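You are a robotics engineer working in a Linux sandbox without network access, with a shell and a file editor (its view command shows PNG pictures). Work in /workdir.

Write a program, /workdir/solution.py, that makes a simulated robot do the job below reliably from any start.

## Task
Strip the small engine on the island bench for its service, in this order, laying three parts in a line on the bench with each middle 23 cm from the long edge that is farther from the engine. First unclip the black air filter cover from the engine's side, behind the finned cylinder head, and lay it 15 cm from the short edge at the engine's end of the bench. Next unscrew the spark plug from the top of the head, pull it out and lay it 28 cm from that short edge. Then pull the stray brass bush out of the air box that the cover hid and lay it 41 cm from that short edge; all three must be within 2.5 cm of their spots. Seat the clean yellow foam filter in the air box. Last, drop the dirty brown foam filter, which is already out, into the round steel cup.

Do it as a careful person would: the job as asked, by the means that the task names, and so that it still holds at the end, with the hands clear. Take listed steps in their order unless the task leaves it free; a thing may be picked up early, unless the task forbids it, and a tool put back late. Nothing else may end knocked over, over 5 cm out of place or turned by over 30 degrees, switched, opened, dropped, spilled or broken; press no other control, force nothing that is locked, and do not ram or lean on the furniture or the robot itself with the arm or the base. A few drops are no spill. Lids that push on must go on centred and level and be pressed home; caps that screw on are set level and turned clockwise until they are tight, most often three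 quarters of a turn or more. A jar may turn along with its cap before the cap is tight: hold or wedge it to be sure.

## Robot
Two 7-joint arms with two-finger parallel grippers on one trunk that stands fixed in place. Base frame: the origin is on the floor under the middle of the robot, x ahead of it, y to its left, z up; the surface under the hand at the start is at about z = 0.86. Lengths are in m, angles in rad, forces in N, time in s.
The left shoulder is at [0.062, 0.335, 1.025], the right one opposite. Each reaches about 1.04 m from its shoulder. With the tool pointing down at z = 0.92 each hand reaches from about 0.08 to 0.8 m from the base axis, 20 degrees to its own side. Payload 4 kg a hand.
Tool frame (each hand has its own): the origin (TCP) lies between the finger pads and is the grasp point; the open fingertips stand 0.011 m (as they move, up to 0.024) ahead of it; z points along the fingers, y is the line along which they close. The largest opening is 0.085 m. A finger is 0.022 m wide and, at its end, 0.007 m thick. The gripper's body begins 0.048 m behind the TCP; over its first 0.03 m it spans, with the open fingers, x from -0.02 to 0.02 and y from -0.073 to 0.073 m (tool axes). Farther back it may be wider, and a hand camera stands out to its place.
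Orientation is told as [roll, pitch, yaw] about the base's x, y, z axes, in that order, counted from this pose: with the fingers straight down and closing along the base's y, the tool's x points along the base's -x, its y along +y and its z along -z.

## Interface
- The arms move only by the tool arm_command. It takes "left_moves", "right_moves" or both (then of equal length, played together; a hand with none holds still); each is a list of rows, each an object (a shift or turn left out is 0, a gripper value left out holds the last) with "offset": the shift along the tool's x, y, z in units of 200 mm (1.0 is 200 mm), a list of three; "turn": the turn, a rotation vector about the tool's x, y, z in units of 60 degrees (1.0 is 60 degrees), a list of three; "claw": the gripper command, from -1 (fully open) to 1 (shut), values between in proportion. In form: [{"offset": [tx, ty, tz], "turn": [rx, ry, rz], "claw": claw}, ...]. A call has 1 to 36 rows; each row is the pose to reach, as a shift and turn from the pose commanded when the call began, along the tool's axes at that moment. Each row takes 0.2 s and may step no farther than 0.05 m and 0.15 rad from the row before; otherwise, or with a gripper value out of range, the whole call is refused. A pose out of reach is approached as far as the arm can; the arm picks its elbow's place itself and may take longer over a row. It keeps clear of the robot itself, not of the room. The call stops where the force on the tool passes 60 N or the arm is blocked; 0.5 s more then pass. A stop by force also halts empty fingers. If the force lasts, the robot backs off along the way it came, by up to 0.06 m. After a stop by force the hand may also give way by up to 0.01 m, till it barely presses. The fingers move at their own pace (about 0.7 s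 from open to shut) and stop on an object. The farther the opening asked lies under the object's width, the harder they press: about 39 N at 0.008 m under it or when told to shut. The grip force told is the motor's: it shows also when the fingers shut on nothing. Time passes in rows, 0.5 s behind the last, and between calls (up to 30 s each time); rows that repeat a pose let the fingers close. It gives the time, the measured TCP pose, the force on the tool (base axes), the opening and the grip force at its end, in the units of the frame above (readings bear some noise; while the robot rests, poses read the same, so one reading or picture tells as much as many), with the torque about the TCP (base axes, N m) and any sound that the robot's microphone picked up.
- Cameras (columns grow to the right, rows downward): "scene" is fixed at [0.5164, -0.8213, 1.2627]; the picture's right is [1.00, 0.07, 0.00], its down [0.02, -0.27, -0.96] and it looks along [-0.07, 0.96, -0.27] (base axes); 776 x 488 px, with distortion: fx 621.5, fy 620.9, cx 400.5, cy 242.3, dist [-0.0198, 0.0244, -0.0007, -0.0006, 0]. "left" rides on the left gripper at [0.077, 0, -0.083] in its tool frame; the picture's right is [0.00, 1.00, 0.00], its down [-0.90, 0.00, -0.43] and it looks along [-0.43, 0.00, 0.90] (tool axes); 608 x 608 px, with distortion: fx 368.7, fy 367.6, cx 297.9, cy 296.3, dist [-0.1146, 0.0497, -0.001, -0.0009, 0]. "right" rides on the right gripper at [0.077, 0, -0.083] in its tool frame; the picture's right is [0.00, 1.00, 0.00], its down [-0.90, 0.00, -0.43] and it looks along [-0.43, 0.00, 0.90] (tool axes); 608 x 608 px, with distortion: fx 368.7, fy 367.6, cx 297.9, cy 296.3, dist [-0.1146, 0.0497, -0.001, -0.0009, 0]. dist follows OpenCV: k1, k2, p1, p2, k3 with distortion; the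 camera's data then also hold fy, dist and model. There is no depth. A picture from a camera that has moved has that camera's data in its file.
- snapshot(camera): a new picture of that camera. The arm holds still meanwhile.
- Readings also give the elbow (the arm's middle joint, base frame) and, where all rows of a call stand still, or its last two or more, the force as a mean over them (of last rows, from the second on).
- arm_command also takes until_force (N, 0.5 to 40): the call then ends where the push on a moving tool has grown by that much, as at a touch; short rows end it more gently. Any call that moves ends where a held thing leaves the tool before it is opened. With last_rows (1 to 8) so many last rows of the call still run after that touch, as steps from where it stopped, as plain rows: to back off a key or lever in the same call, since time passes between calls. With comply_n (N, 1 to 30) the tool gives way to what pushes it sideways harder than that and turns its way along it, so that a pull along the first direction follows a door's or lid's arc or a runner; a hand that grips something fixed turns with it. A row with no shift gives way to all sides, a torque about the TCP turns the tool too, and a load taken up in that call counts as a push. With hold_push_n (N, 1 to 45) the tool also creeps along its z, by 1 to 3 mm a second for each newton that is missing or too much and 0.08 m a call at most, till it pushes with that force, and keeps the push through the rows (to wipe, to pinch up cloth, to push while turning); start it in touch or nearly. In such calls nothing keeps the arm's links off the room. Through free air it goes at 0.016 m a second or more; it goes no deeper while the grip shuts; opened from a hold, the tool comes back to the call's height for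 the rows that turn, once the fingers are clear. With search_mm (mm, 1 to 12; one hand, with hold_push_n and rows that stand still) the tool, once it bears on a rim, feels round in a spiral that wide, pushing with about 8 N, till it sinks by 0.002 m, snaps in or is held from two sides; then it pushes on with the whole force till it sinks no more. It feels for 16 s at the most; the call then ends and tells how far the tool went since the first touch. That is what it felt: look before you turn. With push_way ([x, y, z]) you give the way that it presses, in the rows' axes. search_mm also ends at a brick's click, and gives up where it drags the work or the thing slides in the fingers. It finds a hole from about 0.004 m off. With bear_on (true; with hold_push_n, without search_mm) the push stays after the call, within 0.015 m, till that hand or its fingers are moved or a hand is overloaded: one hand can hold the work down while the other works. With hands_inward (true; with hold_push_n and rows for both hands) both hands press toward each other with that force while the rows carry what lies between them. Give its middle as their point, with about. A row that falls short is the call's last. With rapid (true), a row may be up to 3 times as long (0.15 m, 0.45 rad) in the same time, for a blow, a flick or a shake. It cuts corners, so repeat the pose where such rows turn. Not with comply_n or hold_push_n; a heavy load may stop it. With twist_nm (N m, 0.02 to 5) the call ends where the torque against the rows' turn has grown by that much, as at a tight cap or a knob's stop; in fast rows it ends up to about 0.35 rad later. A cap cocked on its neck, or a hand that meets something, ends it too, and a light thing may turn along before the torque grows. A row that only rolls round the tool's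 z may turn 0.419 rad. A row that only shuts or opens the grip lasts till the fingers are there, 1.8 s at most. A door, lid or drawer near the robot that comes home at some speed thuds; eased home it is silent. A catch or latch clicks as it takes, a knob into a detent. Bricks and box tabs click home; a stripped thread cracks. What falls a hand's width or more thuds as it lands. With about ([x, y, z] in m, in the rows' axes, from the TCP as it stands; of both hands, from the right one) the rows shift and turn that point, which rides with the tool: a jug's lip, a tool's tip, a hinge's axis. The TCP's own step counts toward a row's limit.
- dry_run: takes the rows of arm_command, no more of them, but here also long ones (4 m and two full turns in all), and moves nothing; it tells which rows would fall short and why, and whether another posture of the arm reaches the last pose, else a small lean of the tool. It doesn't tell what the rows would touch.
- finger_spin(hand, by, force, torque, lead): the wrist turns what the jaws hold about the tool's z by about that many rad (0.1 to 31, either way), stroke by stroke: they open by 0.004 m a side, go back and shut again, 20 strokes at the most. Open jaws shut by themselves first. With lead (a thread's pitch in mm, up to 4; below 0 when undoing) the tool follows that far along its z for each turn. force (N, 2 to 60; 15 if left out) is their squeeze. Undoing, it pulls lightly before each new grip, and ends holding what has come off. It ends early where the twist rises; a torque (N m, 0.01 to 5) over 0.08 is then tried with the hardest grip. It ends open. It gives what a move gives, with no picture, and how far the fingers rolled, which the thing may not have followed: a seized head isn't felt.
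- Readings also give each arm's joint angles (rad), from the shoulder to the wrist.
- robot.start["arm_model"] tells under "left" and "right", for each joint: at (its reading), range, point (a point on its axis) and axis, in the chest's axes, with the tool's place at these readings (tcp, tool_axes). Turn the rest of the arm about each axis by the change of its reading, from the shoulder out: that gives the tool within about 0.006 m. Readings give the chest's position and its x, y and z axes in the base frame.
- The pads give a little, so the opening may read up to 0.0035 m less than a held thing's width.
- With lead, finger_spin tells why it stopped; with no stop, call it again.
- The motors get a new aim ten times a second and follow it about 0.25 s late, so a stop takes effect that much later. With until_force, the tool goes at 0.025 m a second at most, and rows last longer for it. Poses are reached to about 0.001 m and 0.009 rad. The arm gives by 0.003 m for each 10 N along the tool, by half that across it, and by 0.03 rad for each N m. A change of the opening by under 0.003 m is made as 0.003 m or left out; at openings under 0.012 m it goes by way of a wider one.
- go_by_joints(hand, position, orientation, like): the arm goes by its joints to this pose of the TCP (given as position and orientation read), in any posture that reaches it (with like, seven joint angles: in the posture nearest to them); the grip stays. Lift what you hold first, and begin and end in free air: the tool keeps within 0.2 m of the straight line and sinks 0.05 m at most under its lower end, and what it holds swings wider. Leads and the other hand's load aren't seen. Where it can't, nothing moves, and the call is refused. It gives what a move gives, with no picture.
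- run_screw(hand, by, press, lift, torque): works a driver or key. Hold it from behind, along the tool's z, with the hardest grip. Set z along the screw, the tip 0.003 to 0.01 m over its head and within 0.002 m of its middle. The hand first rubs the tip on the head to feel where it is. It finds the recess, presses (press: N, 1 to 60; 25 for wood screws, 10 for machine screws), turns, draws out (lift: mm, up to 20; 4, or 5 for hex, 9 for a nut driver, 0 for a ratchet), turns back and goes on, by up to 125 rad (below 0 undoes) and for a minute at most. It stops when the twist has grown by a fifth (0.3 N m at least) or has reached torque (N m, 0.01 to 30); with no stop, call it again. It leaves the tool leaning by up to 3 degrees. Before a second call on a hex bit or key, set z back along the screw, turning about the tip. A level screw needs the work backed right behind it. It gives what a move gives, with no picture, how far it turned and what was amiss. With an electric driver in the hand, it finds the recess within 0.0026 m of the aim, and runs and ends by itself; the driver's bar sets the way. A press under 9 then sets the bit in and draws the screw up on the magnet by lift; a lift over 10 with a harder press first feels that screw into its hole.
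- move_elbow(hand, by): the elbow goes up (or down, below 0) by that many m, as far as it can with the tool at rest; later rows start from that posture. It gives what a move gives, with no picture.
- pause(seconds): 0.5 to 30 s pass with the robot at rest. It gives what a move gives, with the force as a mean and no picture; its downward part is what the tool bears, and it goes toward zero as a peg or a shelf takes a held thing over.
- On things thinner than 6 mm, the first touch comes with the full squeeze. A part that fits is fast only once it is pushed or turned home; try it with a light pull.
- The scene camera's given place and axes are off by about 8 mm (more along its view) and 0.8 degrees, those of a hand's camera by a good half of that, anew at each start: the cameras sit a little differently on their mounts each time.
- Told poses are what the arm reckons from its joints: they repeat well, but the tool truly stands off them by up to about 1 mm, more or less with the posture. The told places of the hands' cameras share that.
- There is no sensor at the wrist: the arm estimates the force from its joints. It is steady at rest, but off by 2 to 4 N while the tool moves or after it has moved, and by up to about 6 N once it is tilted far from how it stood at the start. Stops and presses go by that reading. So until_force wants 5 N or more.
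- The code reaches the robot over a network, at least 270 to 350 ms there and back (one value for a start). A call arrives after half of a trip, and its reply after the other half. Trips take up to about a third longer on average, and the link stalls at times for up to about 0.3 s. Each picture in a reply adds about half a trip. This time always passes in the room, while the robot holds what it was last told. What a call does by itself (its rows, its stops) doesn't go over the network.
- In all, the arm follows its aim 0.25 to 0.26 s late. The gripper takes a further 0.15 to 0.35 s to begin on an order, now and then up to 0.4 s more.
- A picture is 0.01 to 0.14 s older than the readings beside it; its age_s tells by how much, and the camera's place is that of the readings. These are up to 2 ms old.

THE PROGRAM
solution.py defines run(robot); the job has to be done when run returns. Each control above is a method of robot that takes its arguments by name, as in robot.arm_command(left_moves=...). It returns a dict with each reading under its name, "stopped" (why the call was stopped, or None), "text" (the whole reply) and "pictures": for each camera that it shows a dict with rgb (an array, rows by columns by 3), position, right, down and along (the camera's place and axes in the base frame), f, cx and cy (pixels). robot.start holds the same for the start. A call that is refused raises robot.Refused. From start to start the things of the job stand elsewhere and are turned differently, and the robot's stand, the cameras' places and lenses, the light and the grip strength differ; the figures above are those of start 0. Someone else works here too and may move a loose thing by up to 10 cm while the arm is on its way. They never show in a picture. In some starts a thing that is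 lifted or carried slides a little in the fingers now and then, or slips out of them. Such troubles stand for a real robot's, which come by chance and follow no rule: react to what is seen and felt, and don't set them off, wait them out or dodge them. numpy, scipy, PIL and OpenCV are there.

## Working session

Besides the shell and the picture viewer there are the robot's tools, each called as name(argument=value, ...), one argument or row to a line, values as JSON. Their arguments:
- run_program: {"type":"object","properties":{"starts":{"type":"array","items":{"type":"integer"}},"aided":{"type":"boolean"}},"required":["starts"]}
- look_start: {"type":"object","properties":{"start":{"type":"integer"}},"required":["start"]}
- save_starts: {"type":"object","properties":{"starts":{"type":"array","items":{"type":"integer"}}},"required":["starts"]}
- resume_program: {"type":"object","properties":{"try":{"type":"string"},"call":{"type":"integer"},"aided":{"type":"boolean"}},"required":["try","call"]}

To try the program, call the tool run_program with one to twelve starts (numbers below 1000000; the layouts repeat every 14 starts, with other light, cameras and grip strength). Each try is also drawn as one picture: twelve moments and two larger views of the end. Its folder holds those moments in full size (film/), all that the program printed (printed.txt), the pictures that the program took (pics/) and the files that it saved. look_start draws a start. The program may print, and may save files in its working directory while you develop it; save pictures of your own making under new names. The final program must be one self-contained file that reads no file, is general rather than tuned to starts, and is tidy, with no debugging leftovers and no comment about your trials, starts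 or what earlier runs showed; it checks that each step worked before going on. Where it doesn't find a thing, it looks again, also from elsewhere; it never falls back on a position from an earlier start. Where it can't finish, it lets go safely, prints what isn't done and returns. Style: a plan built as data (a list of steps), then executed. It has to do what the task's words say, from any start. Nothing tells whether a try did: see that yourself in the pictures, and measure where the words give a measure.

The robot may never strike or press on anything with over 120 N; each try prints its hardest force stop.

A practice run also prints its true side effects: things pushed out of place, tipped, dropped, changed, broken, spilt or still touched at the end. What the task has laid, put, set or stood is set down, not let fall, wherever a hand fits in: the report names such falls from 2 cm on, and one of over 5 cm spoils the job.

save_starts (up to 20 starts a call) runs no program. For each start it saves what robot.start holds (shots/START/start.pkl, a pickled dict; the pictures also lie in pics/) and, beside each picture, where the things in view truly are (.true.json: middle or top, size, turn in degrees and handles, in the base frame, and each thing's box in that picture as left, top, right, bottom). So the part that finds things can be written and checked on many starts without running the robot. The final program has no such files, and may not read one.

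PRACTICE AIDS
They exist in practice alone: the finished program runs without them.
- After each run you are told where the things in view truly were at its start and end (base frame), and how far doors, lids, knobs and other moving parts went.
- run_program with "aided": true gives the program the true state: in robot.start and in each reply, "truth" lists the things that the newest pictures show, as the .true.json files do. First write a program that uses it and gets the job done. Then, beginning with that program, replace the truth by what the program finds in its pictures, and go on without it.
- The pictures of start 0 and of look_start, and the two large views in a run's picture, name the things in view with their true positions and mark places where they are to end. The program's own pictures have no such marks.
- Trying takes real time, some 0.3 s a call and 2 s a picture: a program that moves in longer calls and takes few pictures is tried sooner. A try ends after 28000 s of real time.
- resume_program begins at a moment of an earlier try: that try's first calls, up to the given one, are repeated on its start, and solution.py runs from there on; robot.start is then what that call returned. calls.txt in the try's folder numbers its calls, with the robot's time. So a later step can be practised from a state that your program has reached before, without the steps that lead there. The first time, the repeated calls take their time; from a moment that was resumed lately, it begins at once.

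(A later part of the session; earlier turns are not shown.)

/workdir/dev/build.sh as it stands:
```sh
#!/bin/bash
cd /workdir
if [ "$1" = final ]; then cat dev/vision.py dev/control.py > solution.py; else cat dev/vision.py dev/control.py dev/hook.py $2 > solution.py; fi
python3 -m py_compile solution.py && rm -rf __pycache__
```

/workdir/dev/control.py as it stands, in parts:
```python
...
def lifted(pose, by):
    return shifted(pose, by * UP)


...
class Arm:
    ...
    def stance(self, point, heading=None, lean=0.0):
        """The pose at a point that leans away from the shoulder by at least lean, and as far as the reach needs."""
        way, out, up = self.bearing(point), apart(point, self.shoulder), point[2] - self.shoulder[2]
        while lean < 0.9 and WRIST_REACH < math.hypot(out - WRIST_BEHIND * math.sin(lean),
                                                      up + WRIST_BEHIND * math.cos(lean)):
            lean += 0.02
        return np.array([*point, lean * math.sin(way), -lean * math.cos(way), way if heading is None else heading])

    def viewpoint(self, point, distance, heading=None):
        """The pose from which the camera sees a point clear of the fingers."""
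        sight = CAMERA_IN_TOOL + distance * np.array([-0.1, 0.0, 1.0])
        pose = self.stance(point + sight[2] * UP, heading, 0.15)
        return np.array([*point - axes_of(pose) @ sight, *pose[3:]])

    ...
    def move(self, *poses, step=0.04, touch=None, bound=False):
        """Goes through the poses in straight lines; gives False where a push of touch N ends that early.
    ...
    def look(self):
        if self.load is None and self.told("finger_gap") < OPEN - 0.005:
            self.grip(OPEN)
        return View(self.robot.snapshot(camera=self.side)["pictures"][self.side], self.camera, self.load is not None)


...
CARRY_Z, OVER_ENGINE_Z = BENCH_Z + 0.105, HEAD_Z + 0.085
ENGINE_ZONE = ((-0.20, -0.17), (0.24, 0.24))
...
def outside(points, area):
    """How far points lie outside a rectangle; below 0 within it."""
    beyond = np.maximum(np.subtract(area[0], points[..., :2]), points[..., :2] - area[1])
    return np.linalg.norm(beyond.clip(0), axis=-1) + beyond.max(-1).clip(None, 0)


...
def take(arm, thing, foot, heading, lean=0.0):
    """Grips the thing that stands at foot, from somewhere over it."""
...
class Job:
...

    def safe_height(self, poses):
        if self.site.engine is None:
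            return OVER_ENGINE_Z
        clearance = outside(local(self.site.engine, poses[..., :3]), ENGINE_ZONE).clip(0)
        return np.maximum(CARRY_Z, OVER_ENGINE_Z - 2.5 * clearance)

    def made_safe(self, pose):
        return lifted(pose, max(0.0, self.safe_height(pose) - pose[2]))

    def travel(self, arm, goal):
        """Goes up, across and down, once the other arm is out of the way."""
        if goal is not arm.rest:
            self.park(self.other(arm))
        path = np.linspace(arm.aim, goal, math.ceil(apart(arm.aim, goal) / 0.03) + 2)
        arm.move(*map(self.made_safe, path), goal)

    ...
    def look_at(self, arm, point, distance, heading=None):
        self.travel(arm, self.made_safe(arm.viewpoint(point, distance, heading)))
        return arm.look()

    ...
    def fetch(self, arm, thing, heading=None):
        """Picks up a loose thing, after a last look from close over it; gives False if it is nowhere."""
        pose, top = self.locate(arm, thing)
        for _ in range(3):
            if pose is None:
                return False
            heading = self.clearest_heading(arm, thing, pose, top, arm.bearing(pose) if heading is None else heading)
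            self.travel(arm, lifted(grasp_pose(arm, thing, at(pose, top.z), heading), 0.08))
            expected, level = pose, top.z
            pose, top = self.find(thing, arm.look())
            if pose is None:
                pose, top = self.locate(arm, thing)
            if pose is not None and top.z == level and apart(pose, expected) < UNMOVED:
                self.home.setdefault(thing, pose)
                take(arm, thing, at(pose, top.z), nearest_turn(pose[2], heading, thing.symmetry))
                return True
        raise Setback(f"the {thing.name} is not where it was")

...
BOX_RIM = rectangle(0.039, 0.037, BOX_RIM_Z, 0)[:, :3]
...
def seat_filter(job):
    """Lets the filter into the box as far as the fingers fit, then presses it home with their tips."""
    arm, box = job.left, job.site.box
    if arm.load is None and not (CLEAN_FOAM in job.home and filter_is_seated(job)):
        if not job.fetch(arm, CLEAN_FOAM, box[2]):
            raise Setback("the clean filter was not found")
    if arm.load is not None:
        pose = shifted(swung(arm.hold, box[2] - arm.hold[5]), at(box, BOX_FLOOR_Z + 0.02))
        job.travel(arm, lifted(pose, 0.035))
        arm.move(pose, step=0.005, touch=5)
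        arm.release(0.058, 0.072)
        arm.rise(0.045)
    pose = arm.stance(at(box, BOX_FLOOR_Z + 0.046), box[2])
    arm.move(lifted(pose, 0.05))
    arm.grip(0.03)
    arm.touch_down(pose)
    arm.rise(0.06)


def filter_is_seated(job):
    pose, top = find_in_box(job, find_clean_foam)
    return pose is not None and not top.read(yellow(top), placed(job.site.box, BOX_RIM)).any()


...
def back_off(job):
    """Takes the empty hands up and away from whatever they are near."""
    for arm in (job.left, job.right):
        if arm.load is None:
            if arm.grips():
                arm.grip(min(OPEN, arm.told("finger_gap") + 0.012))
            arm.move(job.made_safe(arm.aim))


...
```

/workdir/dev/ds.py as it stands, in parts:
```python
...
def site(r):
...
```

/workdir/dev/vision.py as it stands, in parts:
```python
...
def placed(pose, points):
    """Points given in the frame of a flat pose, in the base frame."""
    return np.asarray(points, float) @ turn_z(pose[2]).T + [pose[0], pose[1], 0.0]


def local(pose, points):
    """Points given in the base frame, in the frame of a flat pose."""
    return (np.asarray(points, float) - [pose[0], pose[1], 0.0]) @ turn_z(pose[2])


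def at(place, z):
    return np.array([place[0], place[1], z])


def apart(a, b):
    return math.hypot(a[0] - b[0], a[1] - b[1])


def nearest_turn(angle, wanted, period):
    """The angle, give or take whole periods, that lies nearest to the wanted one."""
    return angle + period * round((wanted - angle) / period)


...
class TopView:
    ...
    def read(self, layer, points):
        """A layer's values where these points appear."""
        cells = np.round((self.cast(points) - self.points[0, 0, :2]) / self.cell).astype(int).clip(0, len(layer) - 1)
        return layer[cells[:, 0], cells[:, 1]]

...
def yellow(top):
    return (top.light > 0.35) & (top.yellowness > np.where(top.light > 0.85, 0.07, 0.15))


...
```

```bash
cd /workdir && ls runs | tail -30 && cat dev/f.sh dev/lg.sh && ls runs/010_start118 && cat runs/010_start118/printed.txt | head -50
```

```text
005_start3
005_start4
006_start10
006_start13
006_start5
006_start6
006_start7
006_start9
007_start11
007_start8
008_start100
008_start101
008_start102
008_start103
008_start104
008_start105
008_start106
008_start107
008_start108
008_start109
009_start110
009_start111
009_start112
009_start113
009_start114
009_start115
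010_start116
010_start117
010_start118
010_start119
#!/bin/bash
# f.sh run pattern before after [maxlines]
grep -n "$2" -B$3 -A$4 runs/$1/log.txt | grep -v " truth " | sed -E 's/ q \[[^]]*\]//; s/SNAP .*/SNAP/; s/^[0-9]+[-:]//; s/stopped in row ([0-9]+) \([a-z]+ hand\): the force on the tool changed.*/TOUCH \1/; s/look_at\/travel\/|_drop_travel\///g; s/ t [0-9.]+ / /' | cut -c1-${6:-190} | head -${5:-40}
#!/bin/bash
# lg.sh run from to
awk -v a=$2 -v b=$3 '($1+0>=a && $1+0<=b) || $1=="PRINT"' runs/$1/log.txt | sed -E 's/ q \[[^]]*\]//; s/stopped in row ([0-9]+) \([a-z]+ hand\): the force on the tool changed.*/TOUCH \1/' | cut -c1-${4:-210}
001_r.pkl
006_r.pkl
008_r.pkl
012_l.pkl
014_l.pkl
016_l.pkl
019_l.pkl
021_l.pkl
034_l.pkl
036_l.pkl
044_l.pkl
046_l.pkl
059_l.pkl
100_l.pkl
102_l.pkl
112_l.pkl
114_l.pkl
116_l.pkl
118_l.pkl
120_l.pkl
122_l.pkl
124_l.pkl
126_l.pkl
128_l.pkl
130_l.pkl
132_l.pkl
134_l.pkl
136_l.pkl
138_l.pkl
152_l.pkl
157_l.pkl
159_l.pkl
171_l.pkl
173_l.pkl
175_l.pkl
177_l.pkl
179_l.pkl
181_l.pkl
190_l.pkl
192_l.pkl
194_l.pkl
196_l.pkl
198_l.pkl
200_l.pkl
202_l.pkl
204_l.pkl
206_l.pkl
208_l.pkl
210_l.pkl
212_l.pkl
214_l.pkl
216_l.pkl
218_l.pkl
220_l.pkl
224_r.pkl
226_r.pkl
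228_r.pkl
230_r.pkl
236_r.pkl
244_r.pkl
246_r.pkl
calls.txt
film
film.png
log.txt
pics
printed.txt
solution.py
DROP filter cover 17/22 to [([-0.056, -0.337, 0.876], 0)]
unclip the air filter cover and lay it on its spot: the air filter cover slipped out of the fingers
unclip the air filter cover and lay it on its spot: the fingers missed the air filter cover
pull out the brass bush and lay it on its spot: the brass bush slipped out of the fingers
DROP bush 2/21 to [([0.241, -0.076, 0.866], 180)]
pull out the brass bush and lay it on its spot: the brass bush slipped out of the fingers
pull out the brass bush and lay it on its spot: the left arm did not arrive: out of reach
FAILED pull out the brass bush and lay it on its spot
DROP new foam 15/21 to [([0.115, 0.044, 1.026], None)]
seat the clean filter in the air box: the clean filter slipped out of the fingers
seat the clean filter in the air box: the clean filter slipped out of the fingers
seat the clean filter in the air box: the clean filter was not found
FAILED seat the clean filter in the air box
DROP dirty 1/5 to [([0.141, -0.484, 0.896], None)]
drop the dirty filter into the steel cup: the dirty filter slipped out of the fingers
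```

```bash
cd /workdir && cat dev/show.py dev/d2.py dev/t8.py dev/drops.py; cat /tmp/x.py
```

```text
import sys; sys.path.insert(0,'dev')
from d2 import *
fn=getattr(V,'find_'+sys.argv[1]); ims=[]; S=int(os.environ.get('S',380)); R=int(os.environ.get('R',1))
for f in sys.argv[2:]:
    f=f if f.endswith('pkl') else 'runs/'+f.replace('_s','_start')+'.pkl'
    s,v,t=load(f); top=s.on_bench(v); q=fn(top); print(f,q,[(x['name'],x['centre']) for x in t or [] if q is not None and 'centre' in x and apart(x['centre'],q)<0.06])
    ims.append(draw(top,q,S)[:R*S])
cv2.imwrite('z.png',np.hstack(ims) if R>1 else np.vstack([np.hstack((ims+[ims[0]*0]*4)[i:i+4]) for i in range(0,len(ims),4)]))
import sys,glob,pickle,time,os; sys.path.insert(0,'dev')
import vision as V; from vision import *
def T(t,n):
    l=[x for x in (t or []) if n in x['name']]; return l[0] if l else None
def load(f):
    p,t=pickle.load(open(f,'rb')); c=Camera(); c.mount=p['mount']; s=Site(); s.bench,s.engine=p['bench'],p['engine']
    return s,View(p,c,p['loaded']),t
def draw(top,q=None,S=400):
    rgb=top.view.sample(top.view.project(top.points))[0].clip(0,255).astype(np.uint8)[...,::-1].copy(); rgb[~top.open]//=3
    def cm(a): return cv2.applyColorMap(np.uint8(np.clip(a*500+128,0,255)),cv2.COLORMAP_JET)
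    if q is not None:
        c=((q[:2]-top.points[0,0,:2])/top.cell)[::-1]; cv2.drawMarker(rgb,tuple(int(x) for x in c),(0,0,255),0,20)
    l=top.light
    return np.vstack([cv2.resize(x,(S,S),interpolation=cv2.INTER_AREA) for x in (rgb,cm(top.yellowness),cm(top.redness),cm((l-0.6)/2))])
import sys; sys.path.insert(0,'dev')
from d2 import *
from multiprocessing import Pool
F={'new foam':find_clean_foam,'dirty':find_dirty_foam,'bush':find_bush,'filter cover':find_cover,'spark':find_plug,'parts cup':find_cup}
pats=sys.argv[1].split(','); want=sys.argv[2:]
def one(f):
    s,v,t=load(f); out=[]
    if s.bench is None or v.frame()[1][2][2]>-0.6 or t is None: return out
    top=s.on_bench(v); loaded=v.picture['loaded']
    for n,fn in F.items():
        if want and not any(w in n for w in want): continue
        o=T(t,n); q=fn(top); vis=False
        if o and o['centre'][2]<0.9:
            h=0.035 if n=='spark' else o.get('size',[0.062])[0]/2+0.004
            P=np.array([[o['centre'][0]+a*h,o['centre'][1]+b*h,z] for a in(-1,0,1) for b in(-1,0,1) for z in (0.86,2*o['centre'][2]-0.86)])
            vis=v.sample(v.project(P)[None])[1].all() and top.read(top.open,P).all() and apart(o['centre'],top.points[len(top.points)//2,len(top.points)//2])<0.25
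            if n=='dirty' and T(t,'parts cup') and apart(T(t,'parts cup')['centre'],o['centre'])<0.03: continue
        out.append((n,f,q is not None,vis,apart(q,o['centre']) if (q is not None and o) else None))
    if 'seated' in v.picture['who'] or 'pull_bush' in v.picture['who']:
        n,fn=('new foam',find_clean_foam) if 'seated' in v.picture['who'] else ('bush',find_bush)
        o=T(t,n); q=fn(s.in_box(v)); out.append(('box '+n,f,q is not None,o is not None and o['centre'][2]>0.98,apart(q,o['centre']) if (q is not None and o) else None))
    return out
cv2.setNumThreads(1)
fs=sorted(sum([glob.glob(p+'/*.pkl') for p in pats],[]))
R={}
with Pool(2) as p:
    for out in p.imap(one,fs,8):
        for x in out: R.setdefault(x[0],[]).append(x[1:])
sh=lambda f:f.replace('runs/','').replace('start','s')[:-4]
for n,l in R.items():
    good=[x for x in l if x[1] and x[3] is not None and x[3]<0.02]
    false=[x for x in l if x[1] and (x[3] is None or x[3]>=0.02)]
    miss=[x for x in l if x[2] and x not in good]
    print(n,len(good),'err',np.round(np.percentile([x[3]*1000 for x in good] or [0],[50,90,100]),1),'bad',[(sh(x[0]),round(x[3]*1000)) for x in good if x[3]>0.005][:5])
    if false: print('   false',len(false),[sh(x[0]) for x in false][:8])
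    if miss: print('   miss',len(miss),[sh(x[0]) for x in miss][:8])


# ---- dev: simulated drops
import random as _rd, sys as _sys
_travel=Job.travel; _D={}; _rng=_rd.Random()
def _drop_travel(self,arm,goal):
    thing=arm.load
    if not _rng.seeded: _rng.seed(str(arm.robot.start['right_position'])+str(arm.robot.start['pictures']['left']['rgb'][:3,:30].tolist())+_SALT); _rng.seeded=True
    if thing is not None and thing not in _D and (_sys._getframe(1).f_code.co_name!='look_at' or _rng.random()<0.6):
        _D[thing]=1; key={'air':'filter cover','spark':'spark','brass':'bush','clean':'new foam','dirty':'dirty'}[thing.name.split()[0]]
        pr,lo,hi=_P[key]
        if _rng.random()<pr:
            self.park(self.other(arm))
            path = list(map(self.made_safe,np.linspace(arm.aim, goal, math.ceil(apart(arm.aim, goal) / 0.03) + 2)))
            P=[arm.aim]
            for p in list(path)+[goal]:
                n=max(np.linalg.norm((p-P[-1])[:3])/0.04,(np.linalg.norm((p-P[-1])[3:5])+abs((p-P[-1])[5]))/0.14)
                P+=list(np.linspace(P[-1],p,math.ceil(n-1e-3)+1)[1:])
            k=int(_rng.uniform(lo,hi)*len(P)); part=(P+[P[-1]]*3)[1:k+4]; ax=axes_of(arm.aim); g=arm.told('finger_gap')
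            rows=[{"offset": list((p[:3]-arm.aim[:3])@ax/0.2),"turn": list(Rotation.from_matrix(ax.T@axes_of(p)).as_rotvec()/(PI/3))} for p in part]
            rows[k]['claw']=1-2*min(OPEN,max(g+0.012,thing.width+0.014))/OPEN
            arm.command(rows[-36:]); arm.aim=arm.measured()
            arm.grip(thing.squeeze); o2=arm.robot.r.snapshot(camera='scene'); o=arm.robot.r.snapshot(camera=arm.side); arm.robot.n+=2
            tt=[(np.round(np.subtract(x['centre'],at(self.site.engine,0)),3).tolist(),x.get('tilt')) for x in o2.get('truth',[])+o.get('truth',[]) if key in x['name']][:1]
            print('DROP',key,f'{k}/{len(P)}','to',tt)
            arm.check_load()
    _travel(self,arm,goal)
_rng.seeded=False
Job.travel=_drop_travel
def _run(robot):
    job, plan = Job(robot), make_plan()
    for step in plan:
        if not carry_out(job,step): print('FAILED',step.what); tried('w',withdraw,job)
    withdraw(job)
_P={'filter cover':(1,0,1),'spark':(0.5,0.3,1),'bush':(1,0,0.12),'new foam':(1,0.45,1),'dirty':(1,0,1)}; _SALT='b'
ATTEMPTS=3
```

```bash
cd /workdir && dev/lg.sh 010_start118 30 58 260; python3 dev/show.py cover 010_s118/034_l 010_s118/036_l 010_s118/044_l 010_s118/046_l
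```

```text
PRINT DROP filter cover 17/22 to [([-0.056, -0.337, 0.876], 0)]
PRINT unclip the air filter cover and lay it on its spot: the air filter cover slipped out of the fingers
32 strip/fetch/locate/look_at/_drop_travel/travel/move l t 72.8 [0.3053, -0.0341, 1.0573] [0.005, 0.155, 2.152] F [-0.2, 0.0, -3.7] gap 0.0 27.7  
33 strip/fetch/locate/look_at/look/grip l t 74.8 [0.3054, -0.0343, 1.0571] [0.005, 0.154, 2.154] F [-0.1, -0.2, -3.6] gap 0.0853 0.0  
34 strip/fetch/locate/look_at/look SNAP [('air filte', [0.364, -0.067, 0.876], 0), ('sooty spa', [0.42, 0.27, 1.067], 0), ('new foam ', [0.32, 0.05, 0.872], None), ('dirty foa', [0.72, -0.2, 0.872], None), ('steel par', [0.571, -0.218, 0.885], 0)]
35 strip/fetch/_drop_travel/travel/move l t 78.6 [0.363, -0.0664, 0.9791] [-0.002, -0.003, -3.095] F [0.5, 0.3, -0.1] gap 0.0853 0.0  
36 strip/fetch/look SNAP [('air filte', [0.364, -0.067, 0.876], 0), ('sooty spa', [0.42, 0.27, 1.067], 0), ('new foam ', [0.32, 0.05, 0.872], None), ('dirty foa', [0.72, -0.2, 0.872], None), ('steel par', [0.571, -0.218, 0.885], 0)]
37 strip/fetch/take/grip l t 80.9 [0.3632, -0.0661, 0.9795] [0.0, -0.002, -3.096] F [0.2, 0.4, -0.1] gap 0.0403 0.1  
38 strip/fetch/take/move l t 81.9 [0.3663, -0.0665, 0.9398] [0.002, 0.0, -3.088] F [0.0, -1.6, -2.9] gap 0.0403 0.0  
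39 strip/fetch/take/lower/move l t 84.3 [0.365, -0.066, 0.8996] [0.003, 0.002, -3.088] F [-0.8, 0.1, -1.4] gap 0.0403 0.0  
40 strip/fetch/take/grip l t 85.9 [0.3649, -0.0658, 0.8995] [0.002, 0.002, -3.088] F [-0.8, 0.1, -1.3] gap 0.0 25.0  
PRINT unclip the air filter cover and lay it on its spot: the fingers missed the air filter cover
41 back_off/move l t 87.1 [0.3644, -0.0656, 0.9653] [0.003, 0.002, -3.088] F [0.5, -0.5, -1.5] gap 0.0 25.1  
42 strip/fetch/locate/look_at/_drop_travel/travel/move l t 90.3 [0.3179, -0.0029, 1.0569] [-0.003, 0.151, 2.22] F [-0.6, 0.1, -2.3] gap 0.0 25.4  
43 strip/fetch/locate/look_at/look/grip l t 92.2 [0.318, -0.0038, 1.057] [-0.003, 0.151, 2.22] F [-0.7, 0.3, -2.4] gap 0.0853 0.0  
44 strip/fetch/locate/look_at/look SNAP [('air filte', [0.32, -0.125, 0.876], 0), ('sooty spa', [0.42, 0.27, 1.067], 0), ('new foam ', [0.32, 0.05, 0.872], None), ('dirty foa', [0.72, -0.2, 0.872], None), ('steel par', [0.571, -0.218, 0.885], 0)]
45 strip/fetch/_drop_travel/travel/move l t 95.9 [0.3205, -0.125, 0.9785] [-0.005, 0.002, -3.114] F [1.1, -0.7, -1.2] gap 0.0853 0.1  
46 strip/fetch/look SNAP [('air filte', [0.32, -0.125, 0.876], 0), ('sooty spa', [0.42, 0.27, 1.067], 0), ('new foam ', [0.32, 0.05, 0.872], None), ('dirty foa', [0.72, -0.2, 0.872], None), ('steel par', [0.571, -0.218, 0.885], 0)]
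47 strip/fetch/take/grip l t 98.2 [0.3206, -0.1246, 0.9793] [-0.001, 0.003, -3.114] F [1.0, -0.8, -1.1] gap 0.0403 0.1  
48 strip/fetch/take/move l t 99.4 [0.3205, -0.1241, 0.9395] [0.0, 0.002, -3.114] F [-0.2, -1.1, -1.4] gap 0.0403 0.0  
49 strip/fetch/take/lower/move l t 101.8 [0.3204, -0.1239, 0.8992] [0.0, 0.002, -3.115] F [-0.5, 0.6, -1.2] gap 0.0403 0.0  
50 strip/fetch/take/grip l t 103.4 [0.3203, -0.124, 0.8995] [0.0, 0.002, -3.114] F [-0.5, 0.6, -0.9] gap 0.0121 33.7  
51 truth [('air filte', [0.35, -0.1, 0.926], 0), ('sooty spa', [0.42, 0.27, 1.067], 0), ('new foam ', [0.32, 0.05, 0.872], None), ('dirty foa', [0.72, -0.2, 0.872], None), ('steel par', [0.571, -0.218, 0.885], 0)]
51 strip/set_down/_drop_travel/travel/move l t 105.5 [0.3502, -0.1006, 0.9494] [0.0, 0.002, -3.114] F [-0.9, 0.8, -1.2] gap 0.0121 33.1  
52 strip/set_down/touch_down/move l t 106.5 [0.3501, -0.1011, 0.9171] [0.002, 0.0, -3.121] F [0.6, 0.0, -1.1] gap 0.0121 33.5  
53 truth [('air filte', [0.35, -0.1, 0.876], 0), ('sooty spa', [0.42, 0.27, 1.067], 0), ('new foam ', [0.32, 0.05, 0.872], None), ('dirty foa', [0.72, -0.2, 0.872], None), ('steel par', [0.571, -0.218, 0.885], 0)]
53 strip/set_down/touch_down/move l t 108.5 [0.3498, -0.0999, 0.8994] [0.0, 0.0, -3.123] F [-0.1, -1.0, 0.3] gap 0.0121 34.2 TOUCH 6
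54 strip/set_down/release/grip l t 109.9 [0.3499, -0.1, 0.8993] [0.0, 0.0, -3.114] F [0.2, -1.9, 0.2] gap 0.018 0.1  
55 strip/set_down/release/grip l t 111.3 [0.3502, -0.1008, 0.8995] [0.0, 0.0, -3.114] F [0.6, -0.9, 0.0] gap 0.04 0.1  
56 strip/set_down/rise/move l t 112.7 [0.3505, -0.1005, 0.9596] [0.002, 0.0, -3.114] F [1.6, -1.1, -1.9] gap 0.04 0.2  
57 lies_on_spot/locate/look_at/_drop_travel/travel/move l t 116.1 [0.307, -0.0349, 1.058] [0.002, 0.148, 2.157] F [0.2, -0.2, -1.9] gap 0.04 0.0  
58 lies_on_spot/locate/look_at/look/grip l t 118.1 [0.3071, -0.0351, 1.0575] [0.002, 0.147, 2.157] F [0.3, -0.3, -1.8] gap 0.0853 0.1  
PRINT pull out the brass bush and lay it on its spot: the brass bush slipped out of the fingers
PRINT DROP bush 2/21 to [([0.241, -0.076, 0.866], 180)]
PRINT pull out the brass bush and lay it on its spot: the brass bush slipped out of the fingers
PRINT pull out the brass bush and lay it on its spot: the left arm did not arrive: out of reach
PRINT FAILED pull out the brass bush and lay it on its spot
PRINT DROP new foam 15/21 to [([0.115, 0.044, 1.026], None)]
PRINT seat the clean filter in the air box: the clean filter slipped out of the fingers
PRINT seat the clean filter in the air box: the clean filter slipped out of the fingers
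PRINT seat the clean filter in the air box: the clean filter was not found
PRINT FAILED seat the clean filter in the air box
PRINT DROP dirty 1/5 to [([0.141, -0.484, 0.896], None)]
PRINT drop the dirty filter into the steel cup: the dirty filter slipped out of the fingers
runs/010_start118/034_l.pkl [ 0.36298903 -0.06662808  0.04396007] [('air filter cover', [0.364, -0.067, 0.876])]
runs/010_start118/036_l.pkl [ 0.36512036 -0.06607311  0.05257451] [('air filter cover', [0.364, -0.067, 0.876])]
runs/010_start118/044_l.pkl [ 0.32125412 -0.12418929  3.17293842] [('air filter cover', [0.32, -0.125, 0.876])]
runs/010_start118/046_l.pkl [ 0.3203625  -0.12404716  3.166725  ] [('air filter cover', [0.32, -0.125, 0.876])]
```

View /workdir/z.png

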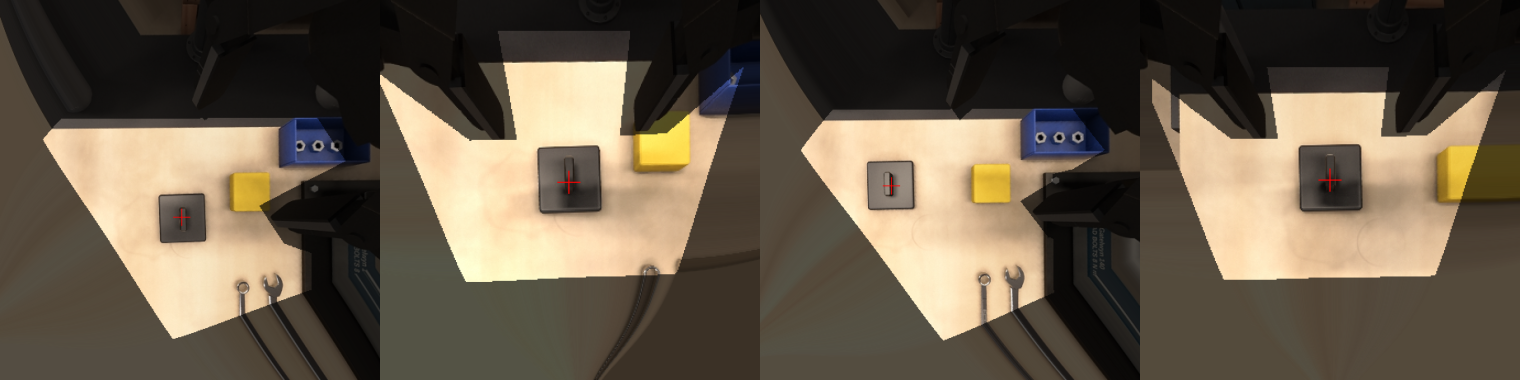

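```bash
cd /workdir && cp dev/control.py dev/control_v2.py && cp dev/vision.py dev/vision_v2.py && python3 - <<'E'
import re
p='dev/control.py'; s=open(p).read()
def rep(a,b):
    global s
    assert s.count(a)==1,(s.count(a),a); s=s.replace(a,b)
rep('''    def safe_height(self, poses):
        if self.site.engine is None:
            return OVER_ENGINE_Z
        clearance = outside(local(self.site.engine, poses[..., :3]), ENGINE_ZONE).clip(0)
        return np.maximum(CARRY_Z, OVER_ENGINE_Z - 2.5 * clearance)

    def made_safe(self, pose):
        return lifted(pose, max(0.0, self.safe_height(pose) - pose[2]))
''','''    def made_safe(self, arm, pose):
        """The pose, raised over what stands there and leaning as far as the reach then needs."""
        engine = self.site.engine
        clearance = 0.0 if engine is None else max(0.0, outside(local(engine, pose[:3]), ENGINE_ZONE))
        pose = lifted(pose, max(pose[2], CARRY_Z, OVER_ENGINE_Z - 2.5 * clearance) - pose[2])
        return max(pose, arm.stance(pose[:3], pose[5]), key=lean_of)
''')
rep("arm.move(*map(self.made_safe, path), goal)","arm.move(*(self.made_safe(arm, pose) for pose in path), goal)")
rep("self.made_safe(arm.viewpoint(point, distance, heading))","self.made_safe(arm, arm.viewpoint(point, distance, heading))")
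rep("job.made_safe(arm.aim)","job.made_safe(arm, arm.aim)")
rep('''    return pose is not None and not top.read(yellow(top), placed(job.site.box, BOX_RIM)).any()''',
'''    return pose is not None and top.read(yellow(top), placed(job.site.box, BOX_RIM)).mean() < 0.08''')
rep('''                take(arm, thing, at(pose, top.z), nearest_turn(pose[2], heading, thing.symmetry))
''','''                take(arm, thing, at(pose, top.z), nearest_turn(pose[2], heading, thing.symmetry))
                arm.look()
''')
rep('''    job.travel(arm, lifted(pose, 0.035))
    arm.move(pose, step=0.01, touch=5)
''','''    job.travel(arm, lifted(pose, 0.035))
    arm.look()
    arm.move(pose, step=0.01, touch=5)
    arm.look()
''')
open(p,'w').write(s)
s=open('dev/drops.py').read().replace("list(map(self.made_safe,np.linspace(arm.aim, goal, math.ceil(apart(arm.aim, goal) / 0.03) + 2)))","[self.made_safe(arm,q) for q in np.linspace(arm.aim, goal, math.ceil(apart(arm.aim, goal) / 0.03) + 2)]"); open('dev/drops.py','w').write(s)
E
dev/build.sh
```

```text
(no output)
```

run_program(
  starts=[120,121,122,123,124,125],
  aided=true,
)

```text
start 120: the program ran to its end; ended at 305 s after 156 calls; force stops 0; side effects: none; picture: runs/011_start120/film.png
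truly, at the start (base frame, m): air filter cover middle [0.53, 0.305, 1.036], turned 0.0 degrees; island bench top top [1.0, 0.07, 0.86], turned 0.0 degrees; sooty spark plug middle [0.42, 0.27, 1.067], turned 0.0 degrees; new foam air filter middle [0.32, 0.05, 0.872]; engine air box top [0.53, 0.305, 0.989], turned 0.0 degrees; dirty foam air filter middle [0.72, -0.2, 0.872]; steel parts cup middle [0.396, -0.255, 0.885], turned 103.0 degrees; front left head bolt middle [0.376, 0.226, 1.051], turned to 150.0 degrees (shut 0.0, open 240.0); front right head bolt middle [0.464, 0.226, 1.051], turned to 150.0 degrees (shut 0.0, open 240.0); back left head bolt middle [0.376, 0.314, 1.051], turned to 240.0 degrees (shut 0.0, open 240.0); back right head bolt middle [0.464, 0.314, 1.051], turned to 240.0 degrees (shut 0.0, open 240.0); oil filler cap middle [0.508, 0.215, 0.991], turned 0.0 degrees; engine flywheel middle [0.328, 0.27, 0.937], turned to 0.0 degrees (shut 0.0, open 360.0); nut bin middle [0.24, 0.17, 0.88], turned 180.0 degrees; hex nut middle [0.24, 0.139, 0.868], turned -140.0 degrees; hex nut middle [0.24, 0.172, 0.868], turned -160.0 degrees
truly, at the end (base frame, m): air filter cover middle [0.348, -0.1, 0.876], turned 0.0 degrees; sooty spark plug middle [0.473, -0.103, 0.87], turned 44.0 degrees; bronze bush middle [0.607, -0.102, 0.866], turned 145.0 degrees; new foam air filter middle [0.534, 0.305, 1.001]; engine air box top [0.53, 0.305, 0.989], turned 0.0 degrees; dirty foam air filter middle [0.393, -0.256, 0.875]; steel parts cup middle [0.396, -0.255, 0.885], turned 103.0 degrees; back left head bolt middle [0.376, 0.314, 1.051], turned to 240.0 degrees (shut 0.0, open 240.0); back right head bolt middle [0.464, 0.314, 1.051], turned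 to 240.0 degrees (shut 0.0, open 240.0); front left head bolt middle [0.376, 0.226, 1.051], turned to 150.0 degrees (shut 0.0, open 240.0); front right head bolt middle [0.464, 0.226, 1.051], turned to 150.0 degrees (shut 0.0, open 240.0); engine flywheel middle [0.328, 0.27, 0.937], turned to 0.0 degrees (shut 0.0, open 360.0); oil filler cap middle [0.508, 0.215, 0.991], turned 0.0 degrees
truly, parts that move: front left head bolt turns from 0 (shut) to 240 (open) degrees: 150 at the start, 150 to 150 on the way, 150 at the end; front right head bolt turns from 0 (shut) to 240 (open) degrees: 150 at the start, 150 to 150 on the way, 150 at the end; back left head bolt turns from 0 (shut) to 240 (open) degrees: 240 at the start, 240 to 240 on the way, 240 at the end; back right head bolt turns from 0 (shut) to 240 (open) degrees: 240 at the start, 240 to 240 on the way, 240 at the end; engine flywheel turns from 0 (shut) to 360 (open) degrees: 0 at the start, 0 to 0 on the way, 0 at the end; front left wheel nut turns from 0 (shut) to 240 (open) degrees: 150 at the start, 150 to 150 on the way, 150 at the end; back left wheel nut turns from 0 (shut) to 240 (open) degrees: 240 at the start, 240 to 240 on the way, 240 at the end; front right wheel nut turns from 0 (shut) to 240 (open) degrees: 240 at the start, 240 to 240 on the way, 240 at the end
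The job is done.

start 121: the program ran to its end; ended at 339 s after 170 calls; force stops 0; side effects: none; picture: runs/011_start121/film.png
truly, at the start (base frame, m): air filter cover middle [0.58, 0.405, 1.036], turned 0.0 degrees; island bench top top [1.05, 0.17, 0.86], turned 0.0 degrees; sooty spark plug middle [0.47, 0.37, 1.067], turned 0.0 degrees; new foam air filter middle [0.37, 0.15, 0.872]; engine air box top [0.58, 0.405, 0.989], turned 0.0 degrees; dirty foam air filter middle [0.77, -0.1, 0.872]; steel parts cup middle [0.619, -0.176, 0.885], turned -81.0 degrees; back left head bolt middle [0.426, 0.414, 1.051], turned to 240.0 degrees (shut 0.0, open 240.0); back right head bolt middle [0.514, 0.414, 1.051], turned to 240.0 degrees (shut 0.0, open 240.0); front left head bolt middle [0.426, 0.326, 1.051], turned to 150.0 degrees (shut 0.0, open 240.0); engine flywheel middle [0.378, 0.37, 0.937], turned to 0.0 degrees (shut 0.0, open 360.0)
truly, at the end (base frame, m): air filter cover middle [0.401, 0.001, 0.876], turned 0.0 degrees; sooty spark plug middle [0.529, -0.006, 0.87], turned 55.0 degrees; bronze bush middle [0.661, 0.0, 0.866], turned 143.0 degrees; new foam air filter middle [0.584, 0.404, 1.001]; engine air box top [0.58, 0.405, 0.989], turned 0.0 degrees; dirty foam air filter middle [0.622, -0.174, 0.875]; steel parts cup middle [0.621, -0.175, 0.885], turned -82.0 degrees; back left head bolt middle [0.426, 0.414, 1.051], turned to 240.0 degrees (shut 0.0, open 240.0); front left head bolt middle [0.426, 0.326, 1.051], turned to 150.0 degrees (shut 0.0, open 240.0); back right head bolt middle [0.514, 0.414, 1.051], turned to 240.0 degrees (shut 0.0, open 240.0); front right head bolt middle [0.514,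 0.326, 1.051], turned to 150.0 degrees (shut 0.0, open 240.0); engine flywheel middle [0.378, 0.37, 0.937], turned to 0.0 degrees (shut 0.0, open 360.0); oil filler cap middle [0.558, 0.315, 0.991], turned 0.0 degrees; hex nut middle [0.29, 0.305, 0.868], turned 180.0 degrees; nut bin middle [0.29, 0.27, 0.88], turned 180.0 degrees
truly, parts that move: back left head bolt turns from 0 (shut) to 240 (open) degrees: 240 at the start, 240 to 240 on the way, 240 at the end; back right head bolt turns from 0 (shut) to 240 (open) degrees: 240 at the start, 240 to 240 on the way, 240 at the end; front left head bolt turns from 0 (shut) to 240 (open) degrees: 150 at the start, 150 to 150 on the way, 150 at the end; engine flywheel turns from 0 (shut) to 360 (open) degrees: 0 at the start, 0 to 0 on the way, 0 at the end; front right head bolt turns from 0 (shut) to 240 (open) degrees: 150 at the start, 150 to 150 on the way, 150 at the end; front left wheel nut turns from 0 (shut) to 240 (open) degrees: 150 at the start, 150 to 150 on the way, 150 at the end; back left wheel nut turns from 0 (shut) to 240 (open) degrees: 240 at the start, 240 to 240 on the way, 240 at the end; front right wheel nut turns from 0 (shut) to 240 (open) degrees: 240 at the start, 240 to 240 on the way, 240 at the end
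pull out the brass bush and lay it on its spot: the brass bush slipped out of the fingers
pull out the brass bush and lay it on its spot: the left arm did not arrive: stopped in row 1 (left hand): the held thing left the tool; the commanded pose is now the measured one
The job is done.

start 122: the program ran to its end; ended at 189 s after 84 calls; force stops 0; side effects: engine bolt1 was changed; picture: runs/011_start122/film.png
truly, at the start (base frame, m): air filter cover middle [0.53, 0.355, 1.036], turned 0.0 degrees; island bench top top [1.0, 0.12, 0.86], turned 0.0 degrees; sooty spark plug middle [0.42, 0.32, 1.067], turned 0.0 degrees; new foam air filter middle [0.32, 0.1, 0.872]; engine air box top [0.53, 0.355, 0.989], turned 0.0 degrees; dirty foam air filter middle [0.72, -0.15, 0.872]; steel parts cup middle [0.335, -0.174, 0.885], turned -125.0 degrees; back left head bolt middle [0.376, 0.364, 1.051], turned to 240.0 degrees (shut 0.0, open 240.0); back right head bolt middle [0.464, 0.364, 1.051], turned to 240.0 degrees (shut 0.0, open 240.0); front left head bolt middle [0.376, 0.276, 1.051], turned to 150.0 degrees (shut 0.0, open 240.0); front right head bolt middle [0.464, 0.276, 1.051], turned to 150.0 degrees (shut 0.0, open 240.0); engine flywheel middle [0.328, 0.32, 0.937], turned to 0.0 degrees (shut 0.0, open 360.0)
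truly, at the end (base frame, m): air filter cover middle [0.351, -0.049, 0.876], turned 0.0 degrees; sooty spark plug middle [0.486, -0.039, 0.87], turned 10.0 degrees; new foam air filter middle [0.32, 0.1, 0.872]; engine air box top [0.53, 0.355, 0.989], turned 0.0 degrees; dirty foam air filter middle [0.72, -0.15, 0.872]; steel parts cup middle [0.335, -0.174, 0.885], turned -125.0 degrees; back left head bolt middle [0.376, 0.364, 1.051], turned to 240.0 degrees (shut 0.0, open 240.0); back right head bolt middle [0.464, 0.364, 1.051], turned to 240.0 degrees (shut 0.0, open 240.0); front left head bolt middle [0.376, 0.276, 1.051], turned to 140.8 degrees (shut 0.0, open 240.0); front right head bolt middle [0.464, 0.276, 1.051], turned to 150.0 degrees (shut 0.0, open 240.0); engine flywheel middle [0.328, 0.32, 0.937], turned to 0.0 degrees (shut 0.0, open 360.0); oil filler cap middle [0.508, 0.265, 0.991], turned 0.0 degrees; hex nut middle [0.24, 0.255, 0.868], turned 180.0 degrees; nut bin middle [0.24, 0.22, 0.88], turned 180.0 degrees; hex nut middle [0.24, 0.222, 0.868], turned -160.0 degrees
truly, parts that move: back left head bolt turns from 0 (shut) to 240 (open) degrees: 240 at the start, 240 to 240 on the way, 240 at the end; back right head bolt turns from 0 (shut) to 240 (open) degrees: 240 at the start, 240 to 240 on the way, 240 at the end; front left head bolt turns from 0 (shut) to 240 (open) degrees: 150 at the start, 140.8 to 150 on the way, 140.8 at the end; front right head bolt turns from 0 (shut) to 240 (open) degrees: 150 at the start, 150 to 150 on the way, 150 at the end; engine flywheel turns from 0 (shut) to 360 (open) degrees: 0 at the start, 0 to 0 on the way, 0 at the end; front left wheel nut turns from 0 (shut) to 240 (open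) degrees: 150 at the start, 150 to 150 on the way, 150 at the end; back left wheel nut turns from 0 (shut) to 240 (open) degrees: 240 at the start, 240 to 240 on the way, 240 at the end; front right wheel nut turns from 0 (shut) to 240 (open) degrees: 240 at the start, 240 to 240 on the way, 240 at the end
unscrew the spark plug and lay it on its spot: the spark plug slipped out of the fingers
unscrew the spark plug and lay it on its spot: the left arm did not arrive: stopped in row 10 (left hand): the arm was blocked (upper arm on something outside); the commanded pose is now the measured one
unscrew the spark plug and lay it on its spot: the left arm did not arrive: stopped in row 8 (left hand): the arm was blocked (upper arm on something outside); the commanded pose is now the measured one
unscrew the spark plug and lay it on its spot: the left arm did not arrive: stopped in row 8 (left hand): the arm was blocked (upper arm on something outside); the commanded pose is now the measured one
unscrew the spark plug and lay it on its spot: the left arm did not arrive: stopped in row 8 (left hand): the arm was blocked (upper arm on something outside); the commanded pose is now the measured one
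Not done: unscrew the spark plug and lay it on its spot; pull out the brass bush and lay it on its spot; seat the clean filter in the air box; drop the dirty filter into the steel cup

start 123: the program ran to its end; ended at 297 s after 155 calls; force stops 0; side effects: none; picture: runs/011_start123/film.png
truly, at the start (base frame, m): air filter cover middle [0.58, 0.355, 1.036], turned 0.0 degrees; island bench top top [1.05, 0.12, 0.86], turned 0.0 degrees; sooty spark plug middle [0.47, 0.32, 1.067], turned 0.0 degrees; new foam air filter middle [0.37, 0.1, 0.872]; engine air box top [0.58, 0.355, 0.989], turned 0.0 degrees; dirty foam air filter middle [0.77, -0.15, 0.872]; steel parts cup middle [0.337, -0.17, 0.885], turned -11.0 degrees; front left head bolt middle [0.426, 0.276, 1.051], turned to 150.0 degrees (shut 0.0, open 240.0); back left head bolt middle [0.426, 0.364, 1.051], turned to 240.0 degrees (shut 0.0, open 240.0); front right head bolt middle [0.514, 0.276, 1.051], turned to 150.0 degrees (shut 0.0, open 240.0); back right head bolt middle [0.514, 0.364, 1.051], turned to 240.0 degrees (shut 0.0, open 240.0); engine flywheel middle [0.378, 0.32, 0.937], turned to 0.0 degrees (shut 0.0, open 360.0); oil filler cap middle [0.558, 0.265, 0.991], turned 0.0 degrees; nut bin middle [0.29, 0.22, 0.88], turned 180.0 degrees; hex nut middle [0.29, 0.189, 0.868], turned -140.0 degrees; hex nut middle [0.29, 0.222, 0.868], turned -160.0 degrees
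truly, at the end (base frame, m): air filter cover middle [0.399, -0.049, 0.876], turned 0.0 degrees; sooty spark plug middle [0.526, -0.052, 0.87], turned 53.0 degrees; bronze bush middle [0.66, -0.047, 0.866], turned 145.0 degrees; new foam air filter middle [0.578, 0.356, 1.001]; engine air box top [0.58, 0.355, 0.989], turned 0.0 degrees; dirty foam air filter middle [0.338, -0.172, 0.875]; steel parts cup middle [0.337, -0.17, 0.885], turned -11.0 degrees; back left head bolt middle [0.426, 0.364, 1.051], turned to 240.0 degrees (shut 0.0, open 240.0); back right head bolt middle [0.514, 0.364, 1.051], turned to 240.0 degrees (shut 0.0, open 240.0); front left head bolt middle [0.426, 0.276, 1.051], turned to 150.0 degrees (shut 0.0, open 240.0); front right head bolt middle [0.514, 0.276, 1.051], turned to 150.0 degrees (shut 0.0, open 240.0); engine flywheel middle [0.378, 0.32, 0.937], turned to 0.0 degrees (shut 0.0, open 360.0); oil filler cap middle [0.558, 0.265, 0.991], turned 0.0 degrees; hex nut middle [0.29, 0.255, 0.868], turned 180.0 degrees; nut bin middle [0.29, 0.22, 0.88], turned 180.0 degrees
truly, parts that move: front left head bolt turns from 0 (shut) to 240 (open) degrees: 150 at the start, 150 to 150 on the way, 150 at the end; back left head bolt turns from 0 (shut) to 240 (open) degrees: 240 at the start, 240 to 240 on the way, 240 at the end; front right head bolt turns from 0 (shut) to 240 (open) degrees: 150 at the start, 150 to 150 on the way, 150 at the end; back right head bolt turns from 0 (shut) to 240 (open) degrees: 240 at the start, 240 to 240 on the way, 240 at the end; engine flywheel turns from 0 (shut) to 360 (open) degrees: 0 at the start, 0 to 0 on the way, 0 at the end; front left wheel nut turns from 0 (shut) to 240 (open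) degrees: 150 at the start, 150 to 150 on the way, 150 at the end; back left wheel nut turns from 0 (shut) to 240 (open) degrees: 240 at the start, 240 to 240 on the way, 240 at the end; front right wheel nut turns from 0 (shut) to 240 (open) degrees: 240 at the start, 240 to 240 on the way, 240 at the end
The job is done.

start 124: the program ran to its end; ended at 298 s after 156 calls; force stops 0; side effects: none; picture: runs/011_start124/film.png
truly, at the start (base frame, m): air filter cover middle [0.53, 0.305, 1.036], turned 0.0 degrees; island bench top top [1.0, 0.07, 0.86], turned 0.0 degrees; sooty spark plug middle [0.42, 0.27, 1.067], turned 0.0 degrees; new foam air filter middle [0.32, 0.05, 0.872]; engine air box top [0.53, 0.305, 0.989], turned 0.0 degrees; dirty foam air filter middle [0.72, -0.2, 0.872]; steel parts cup middle [0.464, -0.265, 0.885], turned 167.0 degrees; front left head bolt middle [0.376, 0.226, 1.051], turned to 150.0 degrees (shut 0.0, open 240.0); back left head bolt middle [0.376, 0.314, 1.051], turned to 240.0 degrees (shut 0.0, open 240.0); front right head bolt middle [0.464, 0.226, 1.051], turned to 150.0 degrees (shut 0.0, open 240.0); back right head bolt middle [0.464, 0.314, 1.051], turned to 240.0 degrees (shut 0.0, open 240.0); engine flywheel middle [0.328, 0.27, 0.937], turned to 0.0 degrees (shut 0.0, open 360.0); oil filler cap middle [0.508, 0.215, 0.991], turned 0.0 degrees; nut bin middle [0.24, 0.17, 0.88], turned 180.0 degrees; hex nut middle [0.24, 0.205, 0.868], turned 180.0 degrees; hex nut middle [0.24, 0.172, 0.868], turned -160.0 degrees
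truly, at the end (base frame, m): air filter cover middle [0.35, -0.099, 0.876], turned 0.0 degrees; sooty spark plug middle [0.477, -0.103, 0.87], turned 45.0 degrees; bronze bush middle [0.611, -0.099, 0.866], turned 145.0 degrees; new foam air filter middle [0.528, 0.305, 1.001]; engine air box top [0.53, 0.305, 0.989], turned 0.0 degrees; dirty foam air filter middle [0.464, -0.265, 0.875]; steel parts cup middle [0.464, -0.265, 0.885], turned 167.0 degrees; back left head bolt middle [0.376, 0.314, 1.051], turned to 240.0 degrees (shut 0.0, open 240.0); back right head bolt middle [0.464, 0.314, 1.051], turned to 240.0 degrees (shut 0.0, open 240.0); front left head bolt middle [0.376, 0.226, 1.051], turned to 150.0 degrees (shut 0.0, open 240.0); front right head bolt middle [0.464, 0.226, 1.051], turned to 150.0 degrees (shut 0.0, open 240.0); engine flywheel middle [0.328, 0.27, 0.937], turned to 0.0 degrees (shut 0.0, open 360.0); oil filler cap middle [0.508, 0.215, 0.991], turned 0.0 degrees; hex nut middle [0.24, 0.205, 0.868], turned 180.0 degrees
truly, parts that move: front left head bolt turns from 0 (shut) to 240 (open) degrees: 150 at the start, 150 to 150 on the way, 150 at the end; back left head bolt turns from 0 (shut) to 240 (open) degrees: 240 at the start, 240 to 240 on the way, 240 at the end; front right head bolt turns from 0 (shut) to 240 (open) degrees: 150 at the start, 150 to 150 on the way, 150 at the end; back right head bolt turns from 0 (shut) to 240 (open) degrees: 240 at the start, 240 to 240 on the way, 240 at the end; engine flywheel turns from 0 (shut) to 360 (open) degrees: 0 at the start, 0 to 0 on the way, 0 at the end; front left wheel nut turns from 0 (shut) to 240 (open) degrees: 150 at the start, 150 to 150 on the way, 150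 at the end; back left wheel nut turns from 0 (shut) to 240 (open) degrees: 240 at the start, 240 to 240 on the way, 240 at the end; front right wheel nut turns from 0 (shut) to 240 (open) degrees: 240 at the start, 240 to 240 on the way, 240 at the end
The job is done.

start 125: the program ran to its end; ended at 309 s after 156 calls; force stops 0; side effects: none; picture: runs/011_start125/film.png
truly, at the start (base frame, m): air filter cover middle [0.53, 0.355, 1.036], turned 0.0 degrees; island bench top top [1.0, 0.12, 0.86], turned 0.0 degrees; sooty spark plug middle [0.42, 0.32, 1.067], turned 0.0 degrees; new foam air filter middle [0.32, 0.1, 0.872]; engine air box top [0.53, 0.355, 0.989], turned 0.0 degrees; dirty foam air filter middle [0.72, -0.15, 0.872]; steel parts cup middle [0.554, -0.183, 0.885], turned 132.0 degrees; back left head bolt middle [0.376, 0.364, 1.051], turned to 240.0 degrees (shut 0.0, open 240.0); back right head bolt middle [0.464, 0.364, 1.051], turned to 240.0 degrees (shut 0.0, open 240.0); front left head bolt middle [0.376, 0.276, 1.051], turned to 150.0 degrees (shut 0.0, open 240.0); engine flywheel middle [0.328, 0.32, 0.937], turned to 0.0 degrees (shut 0.0, open 360.0); front right head bolt middle [0.464, 0.276, 1.051], turned to 150.0 degrees (shut 0.0, open 240.0)
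truly, at the end (base frame, m): air filter cover middle [0.349, -0.049, 0.876], turned 0.0 degrees; sooty spark plug middle [0.475, -0.054, 0.87], turned 49.0 degrees; bronze bush middle [0.61, -0.049, 0.866], turned 142.0 degrees; new foam air filter middle [0.528, 0.354, 1.001]; engine air box top [0.53, 0.355, 0.989], turned 0.0 degrees; dirty foam air filter middle [0.554, -0.183, 0.875]; steel parts cup middle [0.554, -0.183, 0.885], turned 132.0 degrees; back left head bolt middle [0.376, 0.364, 1.051], turned to 240.0 degrees (shut 0.0, open 240.0); back right head bolt middle [0.464, 0.364, 1.051], turned to 240.0 degrees (shut 0.0, open 240.0); front left head bolt middle [0.376, 0.276, 1.051], turned to 150.0 degrees (shut 0.0, open 240.0); front right head bolt middle [0.464, 0.276, 1.051], turned to 150.0 degrees (shut 0.0, open 240.0); engine flywheel middle [0.328, 0.32, 0.937], turned to 0.0 degrees (shut 0.0, open 360.0); oil filler cap middle [0.508, 0.265, 0.991], turned 0.0 degrees; hex nut middle [0.24, 0.255, 0.868], turned 180.0 degrees; nut bin middle [0.24, 0.22, 0.88], turned 180.0 degrees; hex nut middle [0.24, 0.222, 0.868], turned -160.0 degrees
truly, parts that move: back left head bolt turns from 0 (shut) to 240 (open) degrees: 240 at the start, 240 to 240 on the way, 240 at the end; back right head bolt turns from 0 (shut) to 240 (open) degrees: 240 at the start, 240 to 240 on the way, 240 at the end; front left head bolt turns from 0 (shut) to 240 (open) degrees: 150 at the start, 150 to 150 on the way, 150 at the end; engine flywheel turns from 0 (shut) to 360 (open) degrees: 0 at the start, 0 to 0 on the way, 0 at the end; front right head bolt turns from 0 (shut) to 240 (open) degrees: 150 at the start, 150 to 150 on the way, 150 at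 the end; front left wheel nut turns from 0 (shut) to 240 (open) degrees: 150 at the start, 150 to 150 on the way, 150 at the end; back left wheel nut turns from 0 (shut) to 240 (open) degrees: 240 at the start, 240 to 240 on the way, 240 at the end; front right wheel nut turns from 0 (shut) to 240 (open) degrees: 240 at the start, 240 to 240 on the way, 240 at the end
The job is done.
```

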